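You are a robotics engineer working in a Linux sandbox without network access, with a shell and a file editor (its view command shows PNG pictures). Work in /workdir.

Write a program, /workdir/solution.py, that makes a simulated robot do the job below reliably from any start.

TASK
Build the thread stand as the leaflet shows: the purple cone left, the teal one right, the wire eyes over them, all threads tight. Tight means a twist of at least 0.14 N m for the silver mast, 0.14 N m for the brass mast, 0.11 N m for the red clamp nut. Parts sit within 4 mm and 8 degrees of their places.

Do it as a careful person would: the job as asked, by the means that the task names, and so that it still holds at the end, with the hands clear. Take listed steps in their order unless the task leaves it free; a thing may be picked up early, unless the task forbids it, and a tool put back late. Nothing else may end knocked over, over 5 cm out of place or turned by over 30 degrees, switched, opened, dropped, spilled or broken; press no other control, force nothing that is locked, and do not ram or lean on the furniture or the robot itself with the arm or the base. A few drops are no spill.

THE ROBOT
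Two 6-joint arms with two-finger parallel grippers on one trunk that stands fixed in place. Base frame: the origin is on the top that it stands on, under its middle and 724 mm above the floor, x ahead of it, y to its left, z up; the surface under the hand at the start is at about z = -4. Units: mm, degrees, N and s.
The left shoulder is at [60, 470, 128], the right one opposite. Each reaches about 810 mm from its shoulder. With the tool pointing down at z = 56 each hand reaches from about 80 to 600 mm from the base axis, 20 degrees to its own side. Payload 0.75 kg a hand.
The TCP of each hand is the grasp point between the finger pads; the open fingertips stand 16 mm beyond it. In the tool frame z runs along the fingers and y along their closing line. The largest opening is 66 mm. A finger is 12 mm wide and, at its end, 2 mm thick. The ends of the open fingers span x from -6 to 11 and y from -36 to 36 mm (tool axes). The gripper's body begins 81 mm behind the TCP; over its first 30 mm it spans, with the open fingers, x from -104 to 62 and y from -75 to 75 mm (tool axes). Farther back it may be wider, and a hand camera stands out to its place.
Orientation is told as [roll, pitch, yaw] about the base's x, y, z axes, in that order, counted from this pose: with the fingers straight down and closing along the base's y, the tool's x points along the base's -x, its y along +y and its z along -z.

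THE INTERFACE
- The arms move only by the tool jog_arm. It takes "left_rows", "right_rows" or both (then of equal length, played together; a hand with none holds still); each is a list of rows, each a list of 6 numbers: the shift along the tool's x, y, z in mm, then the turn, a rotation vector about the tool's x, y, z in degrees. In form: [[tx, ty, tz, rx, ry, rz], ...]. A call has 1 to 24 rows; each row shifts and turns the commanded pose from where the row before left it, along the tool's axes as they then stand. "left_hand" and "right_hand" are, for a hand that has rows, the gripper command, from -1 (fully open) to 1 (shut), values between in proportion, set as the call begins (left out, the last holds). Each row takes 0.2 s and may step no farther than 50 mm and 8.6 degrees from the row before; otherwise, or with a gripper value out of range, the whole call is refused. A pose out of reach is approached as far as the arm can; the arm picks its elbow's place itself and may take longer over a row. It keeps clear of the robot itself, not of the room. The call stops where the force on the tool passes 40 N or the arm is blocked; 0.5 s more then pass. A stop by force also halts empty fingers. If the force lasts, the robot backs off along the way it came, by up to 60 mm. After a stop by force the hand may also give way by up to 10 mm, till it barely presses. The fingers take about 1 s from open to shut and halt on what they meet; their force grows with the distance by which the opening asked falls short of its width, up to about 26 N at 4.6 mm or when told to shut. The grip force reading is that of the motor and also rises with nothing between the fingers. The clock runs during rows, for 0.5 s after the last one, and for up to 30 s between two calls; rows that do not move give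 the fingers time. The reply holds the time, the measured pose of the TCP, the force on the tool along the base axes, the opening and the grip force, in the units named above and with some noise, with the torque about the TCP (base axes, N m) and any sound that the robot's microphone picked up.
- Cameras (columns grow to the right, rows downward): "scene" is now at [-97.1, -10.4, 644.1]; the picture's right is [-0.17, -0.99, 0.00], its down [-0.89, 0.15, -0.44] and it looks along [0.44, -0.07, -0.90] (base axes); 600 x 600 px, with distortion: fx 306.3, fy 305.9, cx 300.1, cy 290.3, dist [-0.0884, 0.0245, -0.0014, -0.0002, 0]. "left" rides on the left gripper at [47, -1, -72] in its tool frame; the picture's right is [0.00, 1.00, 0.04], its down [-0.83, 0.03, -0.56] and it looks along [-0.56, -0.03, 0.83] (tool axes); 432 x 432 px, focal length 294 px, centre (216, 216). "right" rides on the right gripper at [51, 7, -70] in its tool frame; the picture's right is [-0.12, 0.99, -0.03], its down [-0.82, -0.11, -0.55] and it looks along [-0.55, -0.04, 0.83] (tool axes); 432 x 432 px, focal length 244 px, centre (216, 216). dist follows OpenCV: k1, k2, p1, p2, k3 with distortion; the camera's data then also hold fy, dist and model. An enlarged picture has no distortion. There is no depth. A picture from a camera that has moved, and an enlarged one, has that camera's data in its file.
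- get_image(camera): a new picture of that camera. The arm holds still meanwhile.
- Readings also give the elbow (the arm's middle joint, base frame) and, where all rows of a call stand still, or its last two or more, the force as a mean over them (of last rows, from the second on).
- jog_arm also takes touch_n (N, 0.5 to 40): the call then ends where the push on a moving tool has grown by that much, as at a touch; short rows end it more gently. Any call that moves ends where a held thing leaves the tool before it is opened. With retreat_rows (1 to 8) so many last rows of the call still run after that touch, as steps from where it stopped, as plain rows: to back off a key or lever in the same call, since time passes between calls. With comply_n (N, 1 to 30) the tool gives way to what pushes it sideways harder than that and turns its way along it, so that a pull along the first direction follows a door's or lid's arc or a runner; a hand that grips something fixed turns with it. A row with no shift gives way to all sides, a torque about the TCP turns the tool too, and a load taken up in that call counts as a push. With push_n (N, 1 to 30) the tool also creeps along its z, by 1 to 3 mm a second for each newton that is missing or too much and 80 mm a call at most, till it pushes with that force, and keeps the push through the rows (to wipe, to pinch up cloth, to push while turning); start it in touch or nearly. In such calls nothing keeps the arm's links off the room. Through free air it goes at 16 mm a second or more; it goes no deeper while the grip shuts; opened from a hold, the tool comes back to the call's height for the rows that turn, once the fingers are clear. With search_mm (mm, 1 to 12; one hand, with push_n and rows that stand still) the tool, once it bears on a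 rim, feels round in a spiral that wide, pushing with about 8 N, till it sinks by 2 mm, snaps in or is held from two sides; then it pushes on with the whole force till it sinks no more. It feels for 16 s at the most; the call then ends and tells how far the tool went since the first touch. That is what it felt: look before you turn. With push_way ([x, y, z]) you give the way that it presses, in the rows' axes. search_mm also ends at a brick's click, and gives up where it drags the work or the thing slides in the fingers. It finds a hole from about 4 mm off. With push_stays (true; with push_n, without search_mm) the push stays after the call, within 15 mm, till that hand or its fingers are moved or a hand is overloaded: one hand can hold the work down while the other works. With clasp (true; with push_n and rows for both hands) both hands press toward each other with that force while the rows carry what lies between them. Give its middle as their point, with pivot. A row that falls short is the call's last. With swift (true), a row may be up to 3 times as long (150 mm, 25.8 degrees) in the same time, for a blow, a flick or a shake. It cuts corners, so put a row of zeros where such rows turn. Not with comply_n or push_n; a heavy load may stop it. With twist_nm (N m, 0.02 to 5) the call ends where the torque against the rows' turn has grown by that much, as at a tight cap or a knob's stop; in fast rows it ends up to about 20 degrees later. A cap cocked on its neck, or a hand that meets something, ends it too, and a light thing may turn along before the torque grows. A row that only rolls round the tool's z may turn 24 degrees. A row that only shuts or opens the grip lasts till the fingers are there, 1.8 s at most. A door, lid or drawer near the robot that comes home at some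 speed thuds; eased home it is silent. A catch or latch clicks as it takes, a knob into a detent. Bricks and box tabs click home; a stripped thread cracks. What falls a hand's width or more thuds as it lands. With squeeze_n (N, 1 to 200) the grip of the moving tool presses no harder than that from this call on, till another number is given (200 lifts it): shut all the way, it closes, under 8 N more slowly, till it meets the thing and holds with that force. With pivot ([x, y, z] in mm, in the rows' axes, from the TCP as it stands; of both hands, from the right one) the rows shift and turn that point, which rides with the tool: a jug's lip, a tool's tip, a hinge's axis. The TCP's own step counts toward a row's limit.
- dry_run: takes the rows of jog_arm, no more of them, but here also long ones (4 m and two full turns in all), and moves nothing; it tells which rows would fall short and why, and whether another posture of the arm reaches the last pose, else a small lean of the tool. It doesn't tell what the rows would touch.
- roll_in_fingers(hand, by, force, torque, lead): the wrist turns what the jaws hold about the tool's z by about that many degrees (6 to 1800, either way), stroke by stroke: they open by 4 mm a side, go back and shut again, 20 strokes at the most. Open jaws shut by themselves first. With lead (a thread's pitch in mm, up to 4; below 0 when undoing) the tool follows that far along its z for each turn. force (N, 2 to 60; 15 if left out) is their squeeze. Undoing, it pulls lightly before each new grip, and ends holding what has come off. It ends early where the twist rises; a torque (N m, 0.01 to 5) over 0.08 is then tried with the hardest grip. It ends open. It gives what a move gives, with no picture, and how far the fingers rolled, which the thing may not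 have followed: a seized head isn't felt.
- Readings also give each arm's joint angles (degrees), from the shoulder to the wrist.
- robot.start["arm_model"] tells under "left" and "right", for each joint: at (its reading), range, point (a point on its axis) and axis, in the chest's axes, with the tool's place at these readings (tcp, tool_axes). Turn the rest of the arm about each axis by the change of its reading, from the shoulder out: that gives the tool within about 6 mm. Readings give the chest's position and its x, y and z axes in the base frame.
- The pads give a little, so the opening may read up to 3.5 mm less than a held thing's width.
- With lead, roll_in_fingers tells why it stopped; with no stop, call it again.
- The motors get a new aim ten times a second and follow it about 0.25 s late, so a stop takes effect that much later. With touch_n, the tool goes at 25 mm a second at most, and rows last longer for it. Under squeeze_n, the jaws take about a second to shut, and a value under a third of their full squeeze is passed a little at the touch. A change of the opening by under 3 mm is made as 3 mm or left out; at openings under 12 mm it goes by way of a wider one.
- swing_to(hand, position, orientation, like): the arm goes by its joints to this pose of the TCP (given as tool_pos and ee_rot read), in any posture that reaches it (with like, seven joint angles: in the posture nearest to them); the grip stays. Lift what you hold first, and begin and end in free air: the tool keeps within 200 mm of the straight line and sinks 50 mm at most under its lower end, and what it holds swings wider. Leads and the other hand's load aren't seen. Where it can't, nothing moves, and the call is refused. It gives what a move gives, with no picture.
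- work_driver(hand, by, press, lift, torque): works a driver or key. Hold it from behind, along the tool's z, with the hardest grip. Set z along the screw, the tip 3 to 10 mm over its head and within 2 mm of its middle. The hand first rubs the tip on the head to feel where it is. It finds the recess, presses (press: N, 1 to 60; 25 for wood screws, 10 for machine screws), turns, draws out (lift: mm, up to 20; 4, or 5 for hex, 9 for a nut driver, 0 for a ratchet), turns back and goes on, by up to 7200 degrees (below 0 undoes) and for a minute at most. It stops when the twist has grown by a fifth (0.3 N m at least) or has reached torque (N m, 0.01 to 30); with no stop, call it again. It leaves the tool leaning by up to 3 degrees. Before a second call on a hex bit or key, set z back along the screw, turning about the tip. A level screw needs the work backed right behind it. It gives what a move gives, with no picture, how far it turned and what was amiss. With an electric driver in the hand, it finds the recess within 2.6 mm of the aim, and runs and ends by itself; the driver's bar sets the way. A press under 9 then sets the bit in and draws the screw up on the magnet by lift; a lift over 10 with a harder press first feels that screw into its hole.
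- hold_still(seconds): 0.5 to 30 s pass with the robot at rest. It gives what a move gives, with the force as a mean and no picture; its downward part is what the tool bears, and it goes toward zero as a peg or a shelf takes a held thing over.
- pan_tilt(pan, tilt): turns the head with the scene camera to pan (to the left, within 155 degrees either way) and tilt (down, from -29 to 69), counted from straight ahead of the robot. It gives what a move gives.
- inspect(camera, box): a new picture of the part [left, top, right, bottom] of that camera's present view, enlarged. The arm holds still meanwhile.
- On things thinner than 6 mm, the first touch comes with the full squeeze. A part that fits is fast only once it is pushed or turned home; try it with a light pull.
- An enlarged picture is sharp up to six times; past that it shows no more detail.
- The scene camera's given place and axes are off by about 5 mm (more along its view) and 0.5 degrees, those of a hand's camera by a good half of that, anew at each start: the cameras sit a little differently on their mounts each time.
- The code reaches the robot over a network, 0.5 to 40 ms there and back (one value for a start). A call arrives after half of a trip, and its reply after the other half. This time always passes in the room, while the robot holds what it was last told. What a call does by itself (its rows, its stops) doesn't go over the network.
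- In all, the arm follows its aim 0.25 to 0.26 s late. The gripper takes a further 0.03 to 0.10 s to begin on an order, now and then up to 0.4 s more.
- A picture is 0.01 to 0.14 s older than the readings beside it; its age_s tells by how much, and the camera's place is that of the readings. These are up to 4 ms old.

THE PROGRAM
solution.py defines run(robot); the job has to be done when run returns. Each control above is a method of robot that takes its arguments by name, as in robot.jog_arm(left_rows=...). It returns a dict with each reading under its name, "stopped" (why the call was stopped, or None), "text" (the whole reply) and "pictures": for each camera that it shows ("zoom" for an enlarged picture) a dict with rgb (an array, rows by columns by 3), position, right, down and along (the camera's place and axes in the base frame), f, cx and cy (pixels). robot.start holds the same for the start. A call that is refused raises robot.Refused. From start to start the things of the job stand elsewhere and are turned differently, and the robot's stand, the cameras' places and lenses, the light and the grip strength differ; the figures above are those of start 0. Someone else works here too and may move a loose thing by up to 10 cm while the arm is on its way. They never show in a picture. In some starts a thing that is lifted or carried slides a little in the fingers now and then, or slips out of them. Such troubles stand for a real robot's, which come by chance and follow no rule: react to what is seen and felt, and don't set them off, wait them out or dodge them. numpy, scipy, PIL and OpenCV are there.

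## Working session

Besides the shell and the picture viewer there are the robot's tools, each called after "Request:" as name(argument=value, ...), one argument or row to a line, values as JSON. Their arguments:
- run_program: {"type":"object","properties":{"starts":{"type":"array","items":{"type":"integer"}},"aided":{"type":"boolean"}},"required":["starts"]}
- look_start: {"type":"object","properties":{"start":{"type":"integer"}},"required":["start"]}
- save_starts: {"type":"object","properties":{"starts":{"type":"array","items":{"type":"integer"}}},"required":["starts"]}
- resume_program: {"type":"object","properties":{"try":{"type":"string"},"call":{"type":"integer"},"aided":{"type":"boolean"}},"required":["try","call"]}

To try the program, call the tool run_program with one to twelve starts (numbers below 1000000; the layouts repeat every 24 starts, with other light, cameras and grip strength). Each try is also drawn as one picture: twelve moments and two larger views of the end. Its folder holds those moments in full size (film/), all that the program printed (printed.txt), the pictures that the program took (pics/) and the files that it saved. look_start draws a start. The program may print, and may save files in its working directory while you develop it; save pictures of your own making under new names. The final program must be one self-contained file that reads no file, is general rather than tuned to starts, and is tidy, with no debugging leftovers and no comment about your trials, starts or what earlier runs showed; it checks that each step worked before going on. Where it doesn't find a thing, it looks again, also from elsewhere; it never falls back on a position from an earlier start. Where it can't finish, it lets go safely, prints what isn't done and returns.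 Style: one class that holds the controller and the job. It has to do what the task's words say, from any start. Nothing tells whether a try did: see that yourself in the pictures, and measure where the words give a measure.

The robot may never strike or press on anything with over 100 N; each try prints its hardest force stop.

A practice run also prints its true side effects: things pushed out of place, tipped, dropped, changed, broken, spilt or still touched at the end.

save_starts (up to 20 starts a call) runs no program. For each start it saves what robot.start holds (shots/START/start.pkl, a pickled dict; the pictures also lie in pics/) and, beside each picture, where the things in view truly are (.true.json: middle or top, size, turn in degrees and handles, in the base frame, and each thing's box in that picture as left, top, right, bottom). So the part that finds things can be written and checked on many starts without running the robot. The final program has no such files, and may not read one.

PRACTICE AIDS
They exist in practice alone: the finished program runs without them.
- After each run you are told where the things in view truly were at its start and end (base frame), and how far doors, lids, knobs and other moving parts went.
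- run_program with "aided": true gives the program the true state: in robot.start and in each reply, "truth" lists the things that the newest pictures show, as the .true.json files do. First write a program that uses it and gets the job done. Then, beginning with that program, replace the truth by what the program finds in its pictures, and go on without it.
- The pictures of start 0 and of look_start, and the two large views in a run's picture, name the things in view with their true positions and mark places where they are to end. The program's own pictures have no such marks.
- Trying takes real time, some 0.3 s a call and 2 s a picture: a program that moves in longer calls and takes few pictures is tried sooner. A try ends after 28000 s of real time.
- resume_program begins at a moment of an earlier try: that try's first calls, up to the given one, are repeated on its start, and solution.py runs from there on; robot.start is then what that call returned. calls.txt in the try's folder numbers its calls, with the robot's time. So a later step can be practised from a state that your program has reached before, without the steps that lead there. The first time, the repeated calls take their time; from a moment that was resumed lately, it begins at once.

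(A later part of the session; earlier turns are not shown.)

```bash
cd /workdir && cat dev/lg.sh && dev/lg.sh 024 200 60 && wc -l dev/src/*.py
```

```text
#!/bin/bash
# lg.sh RUN : anomalies and tightening of each start
for d in /workdir/runs/$1*; do echo "### $(basename $d)"; grep -E "^!|\+ tighten|END" $d/log.txt | sed 's/^.*+ tighten/+ tighten/' | sed "s/: row.*meet the robot.*/ BODY/" | awk '{k=$0; gsub(/#[0-9]+/,"",k); if (c[k]++<2) print}' | cut -c1-${2:-170} | head -${3:-22}; done
### 024_start27
+ tighten silver mast True n 28 w [21.8 21.8 21.7 22.3 23. ] T [24 18 30 42 26] median 2
+ tighten brass mast True n 32 w [21.8 21.8 21.8 22.5 23.2] T [17 14 25 33 21] median 3
!  #596 track spindle 67->92% [-1.1  4.6 -2.1  1.1  0.3  0.1]
!  #1183 weak guide bar 13%
!! #1183 the guide bar is not seen where it should be ['screw', 'square_bar', 'check_bar', 'check_stand']
!  #1201 find guide bar scene False 39% [ 39.  28. 219.] lean 0 
!  #1270 jog_arm: right hand : row 7 (row 7: joint 6 at its end (1 is at the shoulder); short by 1.0 mm and 4.0 degrees)
!  #1271 jog_arm: right hand : row 1 (row 1: joint 6 at its end (1 is at the shoulder); short by 9.0 mm and 8.0 degrees)
!  #1272 jog_arm: right hand : row 1 (row 1: joint 6 at its end (1 is at the shoulder); short by 9.0 mm and 8.0 degrees)
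!  #1273 jog_arm: right hand : row 1 (row 1: joint 6 at its end (1 is at the shoulder); short by 8.0 mm and 8.0 degrees)
!  #1274 jog_arm: right hand : row 1 (row 1: joint 6 at its end (1 is at the shoulder); short by 8.0 mm and 8.0 degrees)
!  #1277 jog_arm: right hand : row 1 (row 1: joint 6 at its end (1 is at the shoulder); short by 7.0 mm and 8.0 degrees)
!  #1278 jog_arm: right hand : row 1 (row 1: joint 6 at its end (1 is at the shoulder); short by 7.0 mm and 8.0 degrees)
!  #1280 jog_arm: right hand : row 1 (row 1: joint 6 at its end (1 is at the shoulder); short by 6.0 mm and 8.0 degrees)
!  #1288 track guide bar 9->84% [  0.3   0.3   3.2   0.8  -0.6 -20.9]
!  #1295 weak guide bar 16%
!! #1295 the guide bar is not seen where it should be ['screw', 'square_bar', 'check_bar', 'check_stand']
!  #1314 find guide bar scene False 39% [ 39.  28. 219.] lean 0 
!  #1321 weak guide bar 17%
!  #1335 find guide bar scene False 39% [ 37.  27. 219.] lean 0 
!  #1342 weak guide bar 18%
!  #1362 weak guide bar 17%
!  #1376 find guide bar scene False 39% [ 39.  27. 219.] lean 0 
!  #1383 weak guide bar 16%
!  #1397 find guide bar scene False 39% [ 38.  27. 219.] lean 0 
!  #1419 find guide bar scene False 38% [ 39.  28. 219.] lean 0 
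!  #1440 find guide bar scene False 38% [ 39.  28. 219.] lean 0 
!  #1447 weak guide bar 18%
== END ['guide bar', 'clamp nut'] t=1528
### 024_start28
+ tighten silver mast True n 25 w [22.7 22.  22.  22.  22.7] T [-4  9 23 28 45] median 4
+ tighten brass mast True n 31 w [23.6 23.6 23.2 22.5 22.1] T [33 22 10 -5 52] median 6
!  #1021 weak guide bar 16%
!! #1021 the guide bar is not seen where it should be ['screw', 'square_bar', 'check_bar', 'check_stand']
!  #1036 find guide bar scene False 0% [ 34.  27. 219.] lean 0 
+ tighten clamp nut True n 21 w [23.9 23.9 23.9 24.1 24.7] T [ 7 15 25 29 28] median 4
== END [] t=1243
### 024_start30
+ tighten silver mast True n 26 w [21.6 21.6 22.5 22.5 22.5] T [ 7  4 25 25 46] median 1
+ tighten brass mast True n 33 w [23.4 22.8 21.9 22.2 23.1] T [ 8  1 -3 36 25] median 4
!  #778 jog_arm: stopped in row 5 (right hand): the held thing left the tool; the commanded pose is now the measured one
!! #778 the teal cone has left the fingers ['mount', 'bring', 'travel', 'follow']
!  #797 find teal cone scene True 96% [  50. -217.   51.] lean 0 
!  #815 track teal cone 17->88% [ -6.5 -15.5 -28.8  -9.6   3.8   1. ]
!  #934 track clamp nut 53->61% [-6.4 -0.  -0.3  1.6 30.9  5.8]
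!  #948 weak clamp nut 50%
!  #952 jog_arm: heard: thud / stopped in row 8 (left hand): the held thing left the tool; the commanded pose is now the measured one
!! #952 the clamp nut has left the fingers ['mount', 'lay_down', 'bring', 'travel', 'follow']
!  #972 find clamp nut scene True 64% [ 93. 303.  13.] lean 87 
+ tighten clamp nut True n 29 w [23.7 23.7 23.7 24.  24.6] T [ 9 20 27 24 21] median 6
== END [] t=1469
### 024_start39
+ tighten silver mast True n 24 w [21.4 21.4 21.4 21.4 21.6] T [ 2  7 22 16 46] median 0
+ tighten brass mast True n 30 w [21.8 21.8 21.8 22.4 23.1] T [13 16 21 32 21] median 5
!  #597 track foot 58->68% [-0.2 -0.2 -0.   0.  -0.   1. ]
!  #780 jog_arm: stopped in row 7 (left hand): the held thing left the tool; the commanded pose is now the measured one
!! #780 the guide bar has left the fingers ['mount', 'lift', 'glide', 'follow']
!  #799 find guide bar scene True 93% [ 13. 227.   6.] lean 0 
+ tighten clamp nut True n 23 w [24.3 23.5 23.5 24.  24.5] T [-2  3 24 28 23] median 6
== END [] t=1365
  553 dev/src/a_head.py
  152 dev/src/b_filter.py
  282 dev/src/c_vision.py
  171 dev/src/d_motion.py
  489 dev/src/e_job.py
 1647 total
```

```bash
cd /workdir && cat dev/src/e_job.py
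```

```text
    # ------------------------------------------------------------ choosing grips

    def standoff(self, part):
        """The tool's shift from a grip to where the fingers are clear of the part."""
        spot = GRIPS[part.kind]
        return shift(z=-(2 * part.middle[2] - spot.height - spot.depth / 2 + 30))

    def costs(self, arm, part, tools, rise, gaps):
        """How awkward it is to enter grips along the fingers and to leave upward, or the reverse."""
        back = self.standoff(part)
        joints = self.joints_at(arm, np.array([tools, tools @ scaled(back, 0.4), tools @ back,
                                               shift(z=rise / 2) @ tools, shift(z=rise) @ tools]))
        room, slant, costs = slack(joints).min(0), 180 - lean(tools), np.full(len(tools), np.inf)
        if (able := (room > 0) & (slant < 65)).any():
            joints = joints[:, able]
            near = gaps(joints).min(0)
            costs[able] = np.where(near > -1, 30 * np.exp(-near / 3), np.inf) + slant[able] / 20 \
                + 20 / (room[able] + 1) + (joints ** 2).max(0) @ (0, 0, 0, 1, 0, 1 / 3)
        return costs

    def choose(self, part, options):
        """The best of some scored tool poses that the robot permits, if there is one."""
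        refused = []
        for option in ranked(option for option in options if np.isfinite(option.score)):
            if not any(option.arm is other.arm and alike(option.tool, other.tool, 14)
                       for other in refused):
                if self.permitted(option.arm, [option.tool @ self.standoff(part), option.tool]):
                    return option
                refused.append(option)
        return None

    def plan(self, part, start, goal, rise=0):
        """The arm and the grip that suit best to take a part from one pose to another, if any."""
        spot, options = GRIPS[part.kind], []
        headings = (90, 270) if part.kind == "bar" else np.arange(0, 360, 15)
        for arm in self.arms:
            gaps = self.clearance(arm, gape(spot), ignore=part, alone=True)
            for tilt, shallower in product(range(-168, 181, 12), (0, max(12 - spot.depth, 1.5))):
                holds = grips(spot, tilt, headings) @ shift(z=-shallower)
                tools = start @ holds
                costs = self.costs(arm, part, tools, 35, gaps) + 6 * (shallower > 0)
                if np.isfinite(costs.min()):
                    put = self.costs(arm, part, goal @ holds, rise + 20, gaps)
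                    costs += put if part.kind == "bar" else put.min()
                    costs += 3 * sum(alike(tools, tried, 25) for tried in part.tried)
                    options += [Bag(score=-cost, arm=arm, grip=grip, tool=tool)
                                for cost, grip, tool in zip(costs, holds, tools)]
        return self.choose(part, options)

    def delivery(self, part, goal, rise=0):
        """The best way, if there is any, to lower the held part to a goal."""
        arm, headings = part.holder, np.arange(0, 1 if part.kind == "bar" else 360, 5) * DEG
        tools = goal @ spin("z", headings) @ inv(part.own.value)
        gaps = self.clearance(arm, gape(GRIPS[part.kind]), ignore=part)
        costs = self.costs(arm, part, tools, rise + 15, gaps)
        return self.choose(part, [Bag(score=-cost, arm=arm, tool=tool)
                                  for cost, tool in zip(costs, tools)])

    def tool_for(self, part, goal):
        """The tool's pose that puts the held part at a goal; a round one keeps its heading."""
        turn = heading(inv(goal) @ self.place(part)) * (part.kind != "bar")
        return goal @ spin("z", turn) @ inv(part.own.value)

    def resting_places(self, part):
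        """Poses in which a part may be laid on free spots of the board, the upright ones first."""
        points, spots = self.obstacles(part), grid(range(-90, 91, 15), range(-270, 271, 15))
        others = cKDTree(points[points[:, 2] > 2, :2])
        room = np.minimum(others.query(spots)[0], (BOARD - abs(spots)).min(1) + 10)
        spots = [spots[(room * (abs(spots[:, 1] - y) < 90)).argmax()] for y in (0, 180, -180)]
        tilts = {"bar": [0], "saucer": [0, 72]}.get(part.kind, [0, 92])
        for tilt, spot, yaw in product(tilts, spots, range(0, 360, 45)):
            turn = spin("z", yaw * DEG) @ spin("y", tilt * DEG)
            cloud = turned(turn, part.cloud - part.middle)
            if others.query(cloud[:, :2] + spot)[0].min() > 10:
                yield pose([*spot, -cloud[:, 2].min()]) @ turn @ pose(-part.middle)

    # ------------------------------------------------------------ handling parts

    def cameras(self):
        return [self.head] + [arm.camera for arm in self.arms]

    def reach_in(self, arm, part, grip, spot):
        """Brings the open fingers round a part, after a close look at it."""
        back, expected = self.standoff(part), self.place(part)
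        self.park(self.other(arm))
        self.travel(arm, expected @ grip @ back)
        self.fingers(arm, gape(spot))
        self.doubt(part.own, spread(0.7, 0.7) * (not part.holder))
        views = self.look(self.standing(), self.middle(part), part.radius + 25,
                          [self.head, arm.camera], wide=[arm.camera])
        if part.match < SURE and not part.holder:
            self.track(views, part, spread(1, 2), pose(part.middle))
            if part.match < LIKELY:
                self.find(part, views[:1], SURE)
                raise RuntimeError(f"the {part.name} is not where it was")
        goal = self.place(part) @ grip
        self.settle(arm, goal @ back, 2)
        self.glide(arm, goal @ shift(z=-4))
        self.settle(arm, goal)

    def grasp(self, part, plan):
        """Shuts the fingers on a part."""
        arm, spot = plan.arm, GRIPS[part.kind]
        part.tried.append(plan.tool)
        self.reach_in(arm, part, plan.grip, spot)
        self.fingers(arm, 0)
        if abs(arm.opening * self.scale.value[0] - spot.width + 1.5) > 5:
            raise RuntimeError(f"the fingers have missed the {part.name}")
        tool, point = self.place(arm), (0, 0, spot.height)
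        off = carry(inv(tool) @ self.place(part), point) - carry(inv(plan.grip), point)
        self.suppose(part, tool @ pose(off * (1, 0, 1)) @ inv(plan.grip), SLIP, arm, about=tool)

    def watch(self, part, centre, radius, slip=1):
        """Sees with all cameras how a held part sits in the fingers."""
        self.doubt(part.own, slip * SLIP, inv(part.own.value))
        views = self.look([part] + self.standing(), centre, radius, self.cameras())
        self.track(views, part, SLIP, inv(part.own.value))
        if part.match < 0.3:
            raise RuntimeError(f"the {part.name} is not seen in the fingers")

    def lift(self, part):
        self.glide(part.holder, shift(z=35) @ self.place(part.holder), 6)
        self.watch(part, self.middle(part), part.radius + 25, slip=0)

    def bring(self, part, goal, rise=0):
        """Carries the held part to some height over a goal."""
        if not (way := self.delivery(part, goal, rise)):
            raise RuntimeError(f"the {part.name} can't reach its place in this grip")
        self.travel(way.arm, shift(z=rise + 15) @ way.tool)

    def align(self, part, goal, within):
        """Steers the held part to a pose by sight."""
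        for _ in range(4):
            self.settle(part.holder, self.tool_for(part, goal), 0.8 * within, part.own.value[:3, 3])
            self.watch(part, goal[:3, 3], max(part.radius, 60), slip=0.1)
            if length((self.place(part) - goal)[:2, 3]) < within:
                break

    def insert(self, part):
        """Gets the held part started on its stud or spindle, or in its hole."""
        arm, fit = part.holder, SEATS[part.kind]
        self.watch(part, self.middle(part), part.radius + 45)
        for attempt in range(6):
            aside = spin("z", 2.4 * attempt) @ shift(0.2 * attempt) @ spin("z", -2.4 * attempt)
            mouth = self.seat(part) @ aside @ shift(z=fit.entry)
            self.align(part, mouth @ shift(z=2.5), fit.aim)
            self.glide(arm, self.tool_for(part, mouth @ shift(z=-8)), 2)
            self.watch(part, mouth[:3, 3], max(part.radius, 60))
            if self.sits(part, fit.entry - 4):
                return
            self.glide(arm, shift(z=fit.entry + 6 - self.height(part)) @ self.place(arm), 3)
            self.check_stand(self.support(part))
        raise RuntimeError(f"the {part.name} does not go on")

    def lower(self, part):
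        """Slides the held part down to its seat and leaves it there."""
        arm, start, end = part.holder, self.height(part), SEATS[part.kind].release
        for height in np.linspace(start, end, 2 + int(abs(start - end) / 15))[1:]:
            self.glide(arm, self.tool_for(part, self.seat(part) @ shift(z=height)), 4)
            if self.height(part) > height + 8:
                break
        self.let_go(arm, part, GRIPS[part.kind], self.foot)

    def lay_down(self, part, places):
        """Sets the held part down in the first of some poses that the hand can reach."""
        place = next((place for place in places if self.delivery(part, place)), None)
        if place is None:
            raise RuntimeError(f"there is no place to lay the {part.name} down")
        self.bring(part, place)
        self.settle(part.holder, self.tool_for(part, shift(z=8) @ place))
        self.glide(part.holder, self.tool_for(part, place), 2)
        self.let_go(part.holder, part, GRIPS[part.kind], None)

    def let_go(self, arm, part, spot, holder):
        """Opens the fingers, draws them back and looks at the part."""
        self.suppose(part, self.place(part), spread(1, 1.5) * (1, 1, 2.5, 1, 1, 1), holder)
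        self.fingers(arm, gape(spot))
        self.glide(arm, self.place(arm) @ self.standoff(part))
        self.check_stand(part)

    def check_stand(self, thing):
        """Measures the stand, which may have been pushed a little, and one thing on or near it."""
        self.doubt(self.base, 0.1 * PUSH)
        self.doubt(self.foot.own, PUSH)
        centre = carry(self.place(self.foot), (0, 0, 40))
        views = self.look(self.standing(), centre, 130, self.cameras())
        if self.foot.match < SURE:
            self.track(views, self.foot, PUSH)
        views = self.look(self.standing(), self.middle(thing), thing.radius + 20, self.cameras())
        if thing.match < SURE and thing is not self.foot:
            self.track(views, thing, spread(1, 1.5), pose(thing.middle))
            if thing.match < 0.35:
                thing.known, thing.holder = False, None
                raise RuntimeError(f"the {thing.name} is not seen where it should be")

    # ------------------------------------------------------------ screwing

    def arc(self, part, spot, tilts):
        """Brings a hand round a part, and gives the grips of its longest clockwise stroke."""
        arcs = []
        for arm, tilt in product(self.arms, tilts):
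            options = grips(spot, tilt, np.arange(360, 0, -NOTCH))
            tools = self.place(part) @ options
            joints = self.joints_at(arm, np.array([tools, tools @ self.standoff(part)]))
            gaps = self.clearance(arm, gape(spot), ignore=part, alone=True)
            run = longest_run((slack(joints[0]) > 4) & (gaps(joints[0]) > 1)
                              & (abs(joints[0] - np.roll(joints[0], 1, 0)).max(1) < 30 * DEG))
            doors = np.flatnonzero((slack(joints[1]) > -2)[run] & (gaps(joints[1]) > 1)[run])
            if len(run) > 8 and len(doors):
                arcs.append(Bag(score=len(run) - tilt / 4, arm=arm, spot=spot, grips=options[run],
                                door=doors[len(doors) // 2], stride=1 if tilt else 3))
        if not arcs:
            raise RuntimeError(f"no hand can turn the {part.name}")
        arc = ranked(arcs)[0]
        self.reach_in(arc.arm, part, arc.grips[arc.door], spot)
        arc.tools = self.place(part) @ arc.grips
        return arc

    def swing(self, arc, end, rise=0):
        """Moves the hand along the arc, raised by so much on the way; returns a stop's reason."""
        start = length(self.joints_at(arc.arm, arc.tools) - arc.arm.joints).argmin()
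        count = max(int(np.ceil(abs(end - start) / arc.stride)), 1)
        tools = arc.tools[np.linspace(start, end, count + 1).round().astype(int)]
        tools = np.concatenate([shift(z=rise) @ tools, tools[-1:]]) if rise else tools[1:]
        return self.follow(arc.arm, self.joints_at(arc.arm, tools), swift=True)

    def swing_back(self, arc, end):
        """Opens the fingers and takes them along the arc, clear of what lies below."""
        self.fingers(arc.arm, gape(arc.spot))
        if stopped := self.swing(arc, end, 7 * (arc.stride == 1)):
            raise RuntimeError(f"the {arc.arm.name} arm was stopped: {stopped}")

    def swing_on(self, arc, end):
        """Turns the gripped part, and tells whether it is still well between the fingers."""
        return not self.swing(arc, end) and arc.arm.opening * self.scale.value[0] > arc.spot.width - 4

    def run_down(self, part, turns):
        """Spins a part down its thread by so many turns."""
        arc = self.arc(part, GRIPS[part.kind], (0, 10, 20, 30, 40))
        notches = int(turns * 360 / NOTCH)
        while notches > 0:
            stroke = min(notches, len(arc.tools) - 1)
            self.swing_back(arc, 0)
            self.settle(arc.arm, arc.tools[0], 1.5)
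            self.fingers(arc.arm, 0, 8 if part.kind == "nut" else 16)
            if not self.swing_on(arc, stroke):
                break
            notches -= stroke
        self.swing_back(arc, arc.door)
        self.suppose(part, self.place(part) @ shift(z=-turns * SEATS[part.kind].pitch), PUSH)
        self.let_go(arc.arm, part, arc.spot, self.foot)

    def wrench(self, arc, finish):
        """Makes one slow stroke, which ends when the thread is tight; tells whether it is."""
        arm, first = arc.arm, max(len(arc.tools) // 2 - 12, 0)
        self.swing_back(arc, first)
        self.settle(arm, arc.tools[first])
        self.fingers(arm, 0, finish.squeeze)
        narrowest = arm.opening
        for notch in range(first + 1, len(arc.tools) - first):
            if not self.swing_on(arc, notch):
                break
            narrowest = min(narrowest, arm.opening)
            if arm.opening > narrowest + finish.apart or arm.twist > finish.twist:
                return True
        return False

    def tighten(self, part):
        """Turns a part by its flutes till it is tight."""
        finish = NUT_FINISH if part.kind == "nut" else MAST_FINISH
        arc = self.arc(part, finish.spot, finish.tilts)
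        part.tight = any(self.wrench(arc, finish) for _ in range(5))
        self.swing_back(arc, arc.door)
        self.let_go(arc.arm, part, arc.spot, self.foot)

    def check_bar(self, bar):
        """Sees how the guide bar is turned on its mast."""
        spot = self.seat(bar)[:3, 3]
        place = self.scan(self.view(self.head, spot, 110), bar.solids, spot[None], 180)
        self.suppose(bar, place, spread(0.5, 0.5) * (1, 1, 1, 1, 1, 6), self.foot)
        self.check_stand(bar)

    def square_bar(self):
        """Turns the guide bar back over the cones if it has been brushed aside."""
        bar = next(part for part in self.parts if part.kind == "bar")
        for _ in range(3):
            self.check_bar(bar)
            if abs(heading(self.misfit(bar))) < 1.5 * DEG:
                return
            end, plan = next(((end, plan) for end in (shift(y=68), shift(y=-68)) if (
                plan := self.plan(bar, self.place(bar) @ end, self.seat(bar) @ end))), (SAME, None))
            if not plan:
                raise RuntimeError(f"no hand can turn the {bar.name}")
            self.reach_in(plan.arm, bar, end @ plan.grip, GRIPS["bar"])
            self.fingers(plan.arm, 0, 8)
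            tools = between(self.place(bar), self.seat(bar), 10) @ end @ plan.grip
            self.follow(plan.arm, self.joints_at(plan.arm, tools))
            self.settle(plan.arm, tools[-1])
            self.suppose(bar, self.seat(bar), PUSH, self.foot)
            self.let_go(plan.arm, bar, GRIPS["bar"], self.foot)

    # ------------------------------------------------------------ the job

    def support(self, part):
        return next(thing for thing in self.things
                    if thing.kind == SEATS[part.kind].on and thing.side in (0, part.side))

    def seat(self, part):
        """Where a part belongs, going by the thing that carries it."""
        support = self.support(part)
        axes = self.place(support if support.kind == "spindle" else self.foot)[:3, :3]
        return pose(carry(self.place(support), SEATS[part.kind].at * (1, part.side, 1)), axes)

    def misfit(self, part):
        return inv(self.seat(part)) @ self.place(part)

    def height(self, part):
        return self.misfit(part)[2, 3]

    def sits(self, part, height):
        """Tells whether a part is in line with its seat and less than so high over it."""
        off = self.misfit(part)
        return part.known and length(off[:2, 3]) < 3.5 and off[2, 3] < height and lean(off) < 7

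    def done(self, part):
        return part.holder is self.foot and self.sits(part, 2.5) \
            and (part.tight or not SEATS[part.kind].thread)

    def mount(self, part):
        """Fetches a part and sets it on its seat, or lays it where a hand can do so."""
        fit = SEATS[part.kind]
        goal, rise = self.seat(part) @ shift(z=fit.release), fit.entry - fit.release
        start = self.place(part)
        if not self.held(part):
            if not (plan := self.plan(part, start, goal, rise)):
                for place in self.resting_places(part):
                    plan = self.plan(part, start, place)
                    if plan and (lean(place) < lean(start) - 60 or self.plan(part, place, goal, rise)):
                        self.grasp(part, plan)
                        self.lift(part)
                        self.lay_down(part, [place])
                        return
                raise RuntimeError(f"no hand can take the {part.name} to its seat")
            self.grasp(part, plan)
        if not self.sits(part, fit.entry - 4):
            self.lift(part)
            self.bring(part, goal, rise)
            self.insert(part)
        self.lower(part)

    def screw(self, part):
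        """Runs a part down its thread and tightens it; the nut only over a square bar."""
        turns = self.height(part) / SEATS[part.kind].pitch - 0.35
        if turns > 0.7:
            self.run_down(part, turns)
        if part.kind == "nut":
            self.square_bar()
        self.tighten(part)

    def advance(self, part):
        """Checks the table, then does what a part still needs."""
        self.review()
        if not part.known:
            self.seek(part)
        twins = [other for other in self.parts if other.kind == part.kind and not other.side]
        if len(twins) == 2:
            twins.sort(key=lambda twin: self.middle(twin)[1] * twin.known)
            twins[0].side, twins[1].side = -1, 1
        thread = SEATS[part.kind].thread
        if self.held(part) or not self.sits(part, thread + 2.5):
            self.mount(part)
        if thread and self.sits(part, thread + 2.5):
            self.screw(part)

    def review(self):
        """Parks the empty hands, checks that all is where it was, and finds what is not."""
        for arm in self.arms:
            if not self.load(arm):
                self.park(arm)
        self.doubt(self.base, 0.1 * PUSH)
        self.doubt(self.foot.own, 0.3 * PUSH)
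        self.fit([self.view(self.head, (0, y, 30), 220) for y in (280, 0, -280)], self.standing())
        if min(self.board.match, self.foot.match) < 0.3 and not self.find_board():
            raise RuntimeError("the board with the foot is not seen")
        missing = [part for part in self.parts if not part.holder
                   and (not part.known or part.shown > 30 and part.match < SURE)]
        views = self.overview(self.head) if missing else []
        for part in sorted(missing, key=lambda part: (part.kind == "silver", -part.radius)):
            self.find(part, views)

    def seek(self, part):
        """Looks for a part with the hands' cameras, and with the arms in other postures."""
        for least in (SURE, LIKELY):
            if any(self.find(part, self.overview(arm.camera), least) for arm in self.arms):
                return
            for arm in self.arms:
                for _ in self.vantages(arm):
                    if self.find(part, self.overview(arm.camera) + self.overview(self.head), least):
                        return
        raise RuntimeError(f"the {part.name} was not found")

    def back_off(self):
        """Opens the empty hands and draws them back from whatever they are near."""
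        for arm in self.arms:
            if not self.load(arm) and not self.parked(arm):
                self.fingers(arm, min(arm.opening + 18, OPEN))
                tool = self.place(arm)
                ways = np.array([tool @ shift(z=-70), shift(z=70) @ tool, tool])
                gaps = self.clearance(arm, arm.opening)(self.joints_at(arm, ways))
                self.glide(arm, ways[np.minimum(gaps, 5).argmax()])

    def recover(self, part, afresh):
        """Sorts things out after a mishap; a lost part may have fallen onto its seat."""
        self.back_off()
        if self.held(part) and afresh:
            self.lay_down(part, self.resting_places(part))
        elif not part.known:
            before = self.belief()
            self.suppose(part, self.seat(part) @ shift(z=SEATS[part.kind].thread),
                         spread(0.7, 1) * (1, 1, 4, 1, 1, 4), self.foot)
            self.look([part], self.middle(part), part.radius + 20, self.cameras())
            if part.match < 0.55:
                self.believe(before)
                part.known, part.holder = False, None

    def attempt(self, step, *arguments):
        """Runs a step and tells whether it went without a mishap."""
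        try:
            step(*arguments)
        except (RuntimeError, self.robot.Refused) as mishap:
            print(f"Mishap: {mishap}.")
            return False
        return True

    def install(self, part):
        """Works on a part till it is done, and tells whether it is."""
        for count in range(9):
            if not self.attempt(self.advance, part):
                self.attempt(self.recover, part, count % 2)
            if self.done(part):
                return True
        return False

    def survey(self):
        """Clears the view, finds the board and the parts, and learns the arms' errors."""
        for arm in self.arms:
            if not self.parked(arm):
                halfway = pose((230, arm.side * 380, 270), arm.reading[:3, :3])
                for joints in (joints_for(inv(arm.shoulder) @ halfway), arm.rest):
                    self.follow(arm, self.sweep(arm.joints, joints))
        pans = [-25, 25, 0]
        while not self.find_board():
            if not pans:
                raise RuntimeError("the board with the foot was not found")
            self.command("pan_tilt", pan=pans.pop(), tilt=60)
            self.view(self.head)
        self.review()
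        for arm in self.arms:
            self.look(self.standing(), None, 0, [], [arm.camera])
        for arm in self.arms:
            for _ in self.vantages(arm):
                self.look(self.standing(), self.middle(self.foot), 120, [arm.camera], [arm.camera])

    def finish(self):
        """Lays down what is still held, clears the hands and takes a last look at the stand."""
        for part in filter(self.held, self.parts):
            self.lay_down(part, self.resting_places(part))
        for arm in self.arms:
            self.park(arm)
        for part in self.parts:
            if part.holder is self.foot and part.kind in ("cone", "bar"):
                self.doubt(part.own, spread(1, 1))
                self.check_stand(part)
                if part.kind == "bar" and abs(heading(self.misfit(part))) > 8 * DEG:
                    print("Not done: the wire eyes are not over the cones.")

    def build(self):
        """Fits the parts in the leaflet's order, and says what isn't done."""
        if self.attempt(self.survey) or self.attempt(self.survey):
            for part in self.parts:
                if not self.install(part):
                    break
            if not self.attempt(self.finish):
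                self.attempt(self.back_off)
                self.attempt(self.finish)
        for part in self.parts:
            if not self.done(part):
                print(f"Not done: the {part.name} is not fast in its place.")
```

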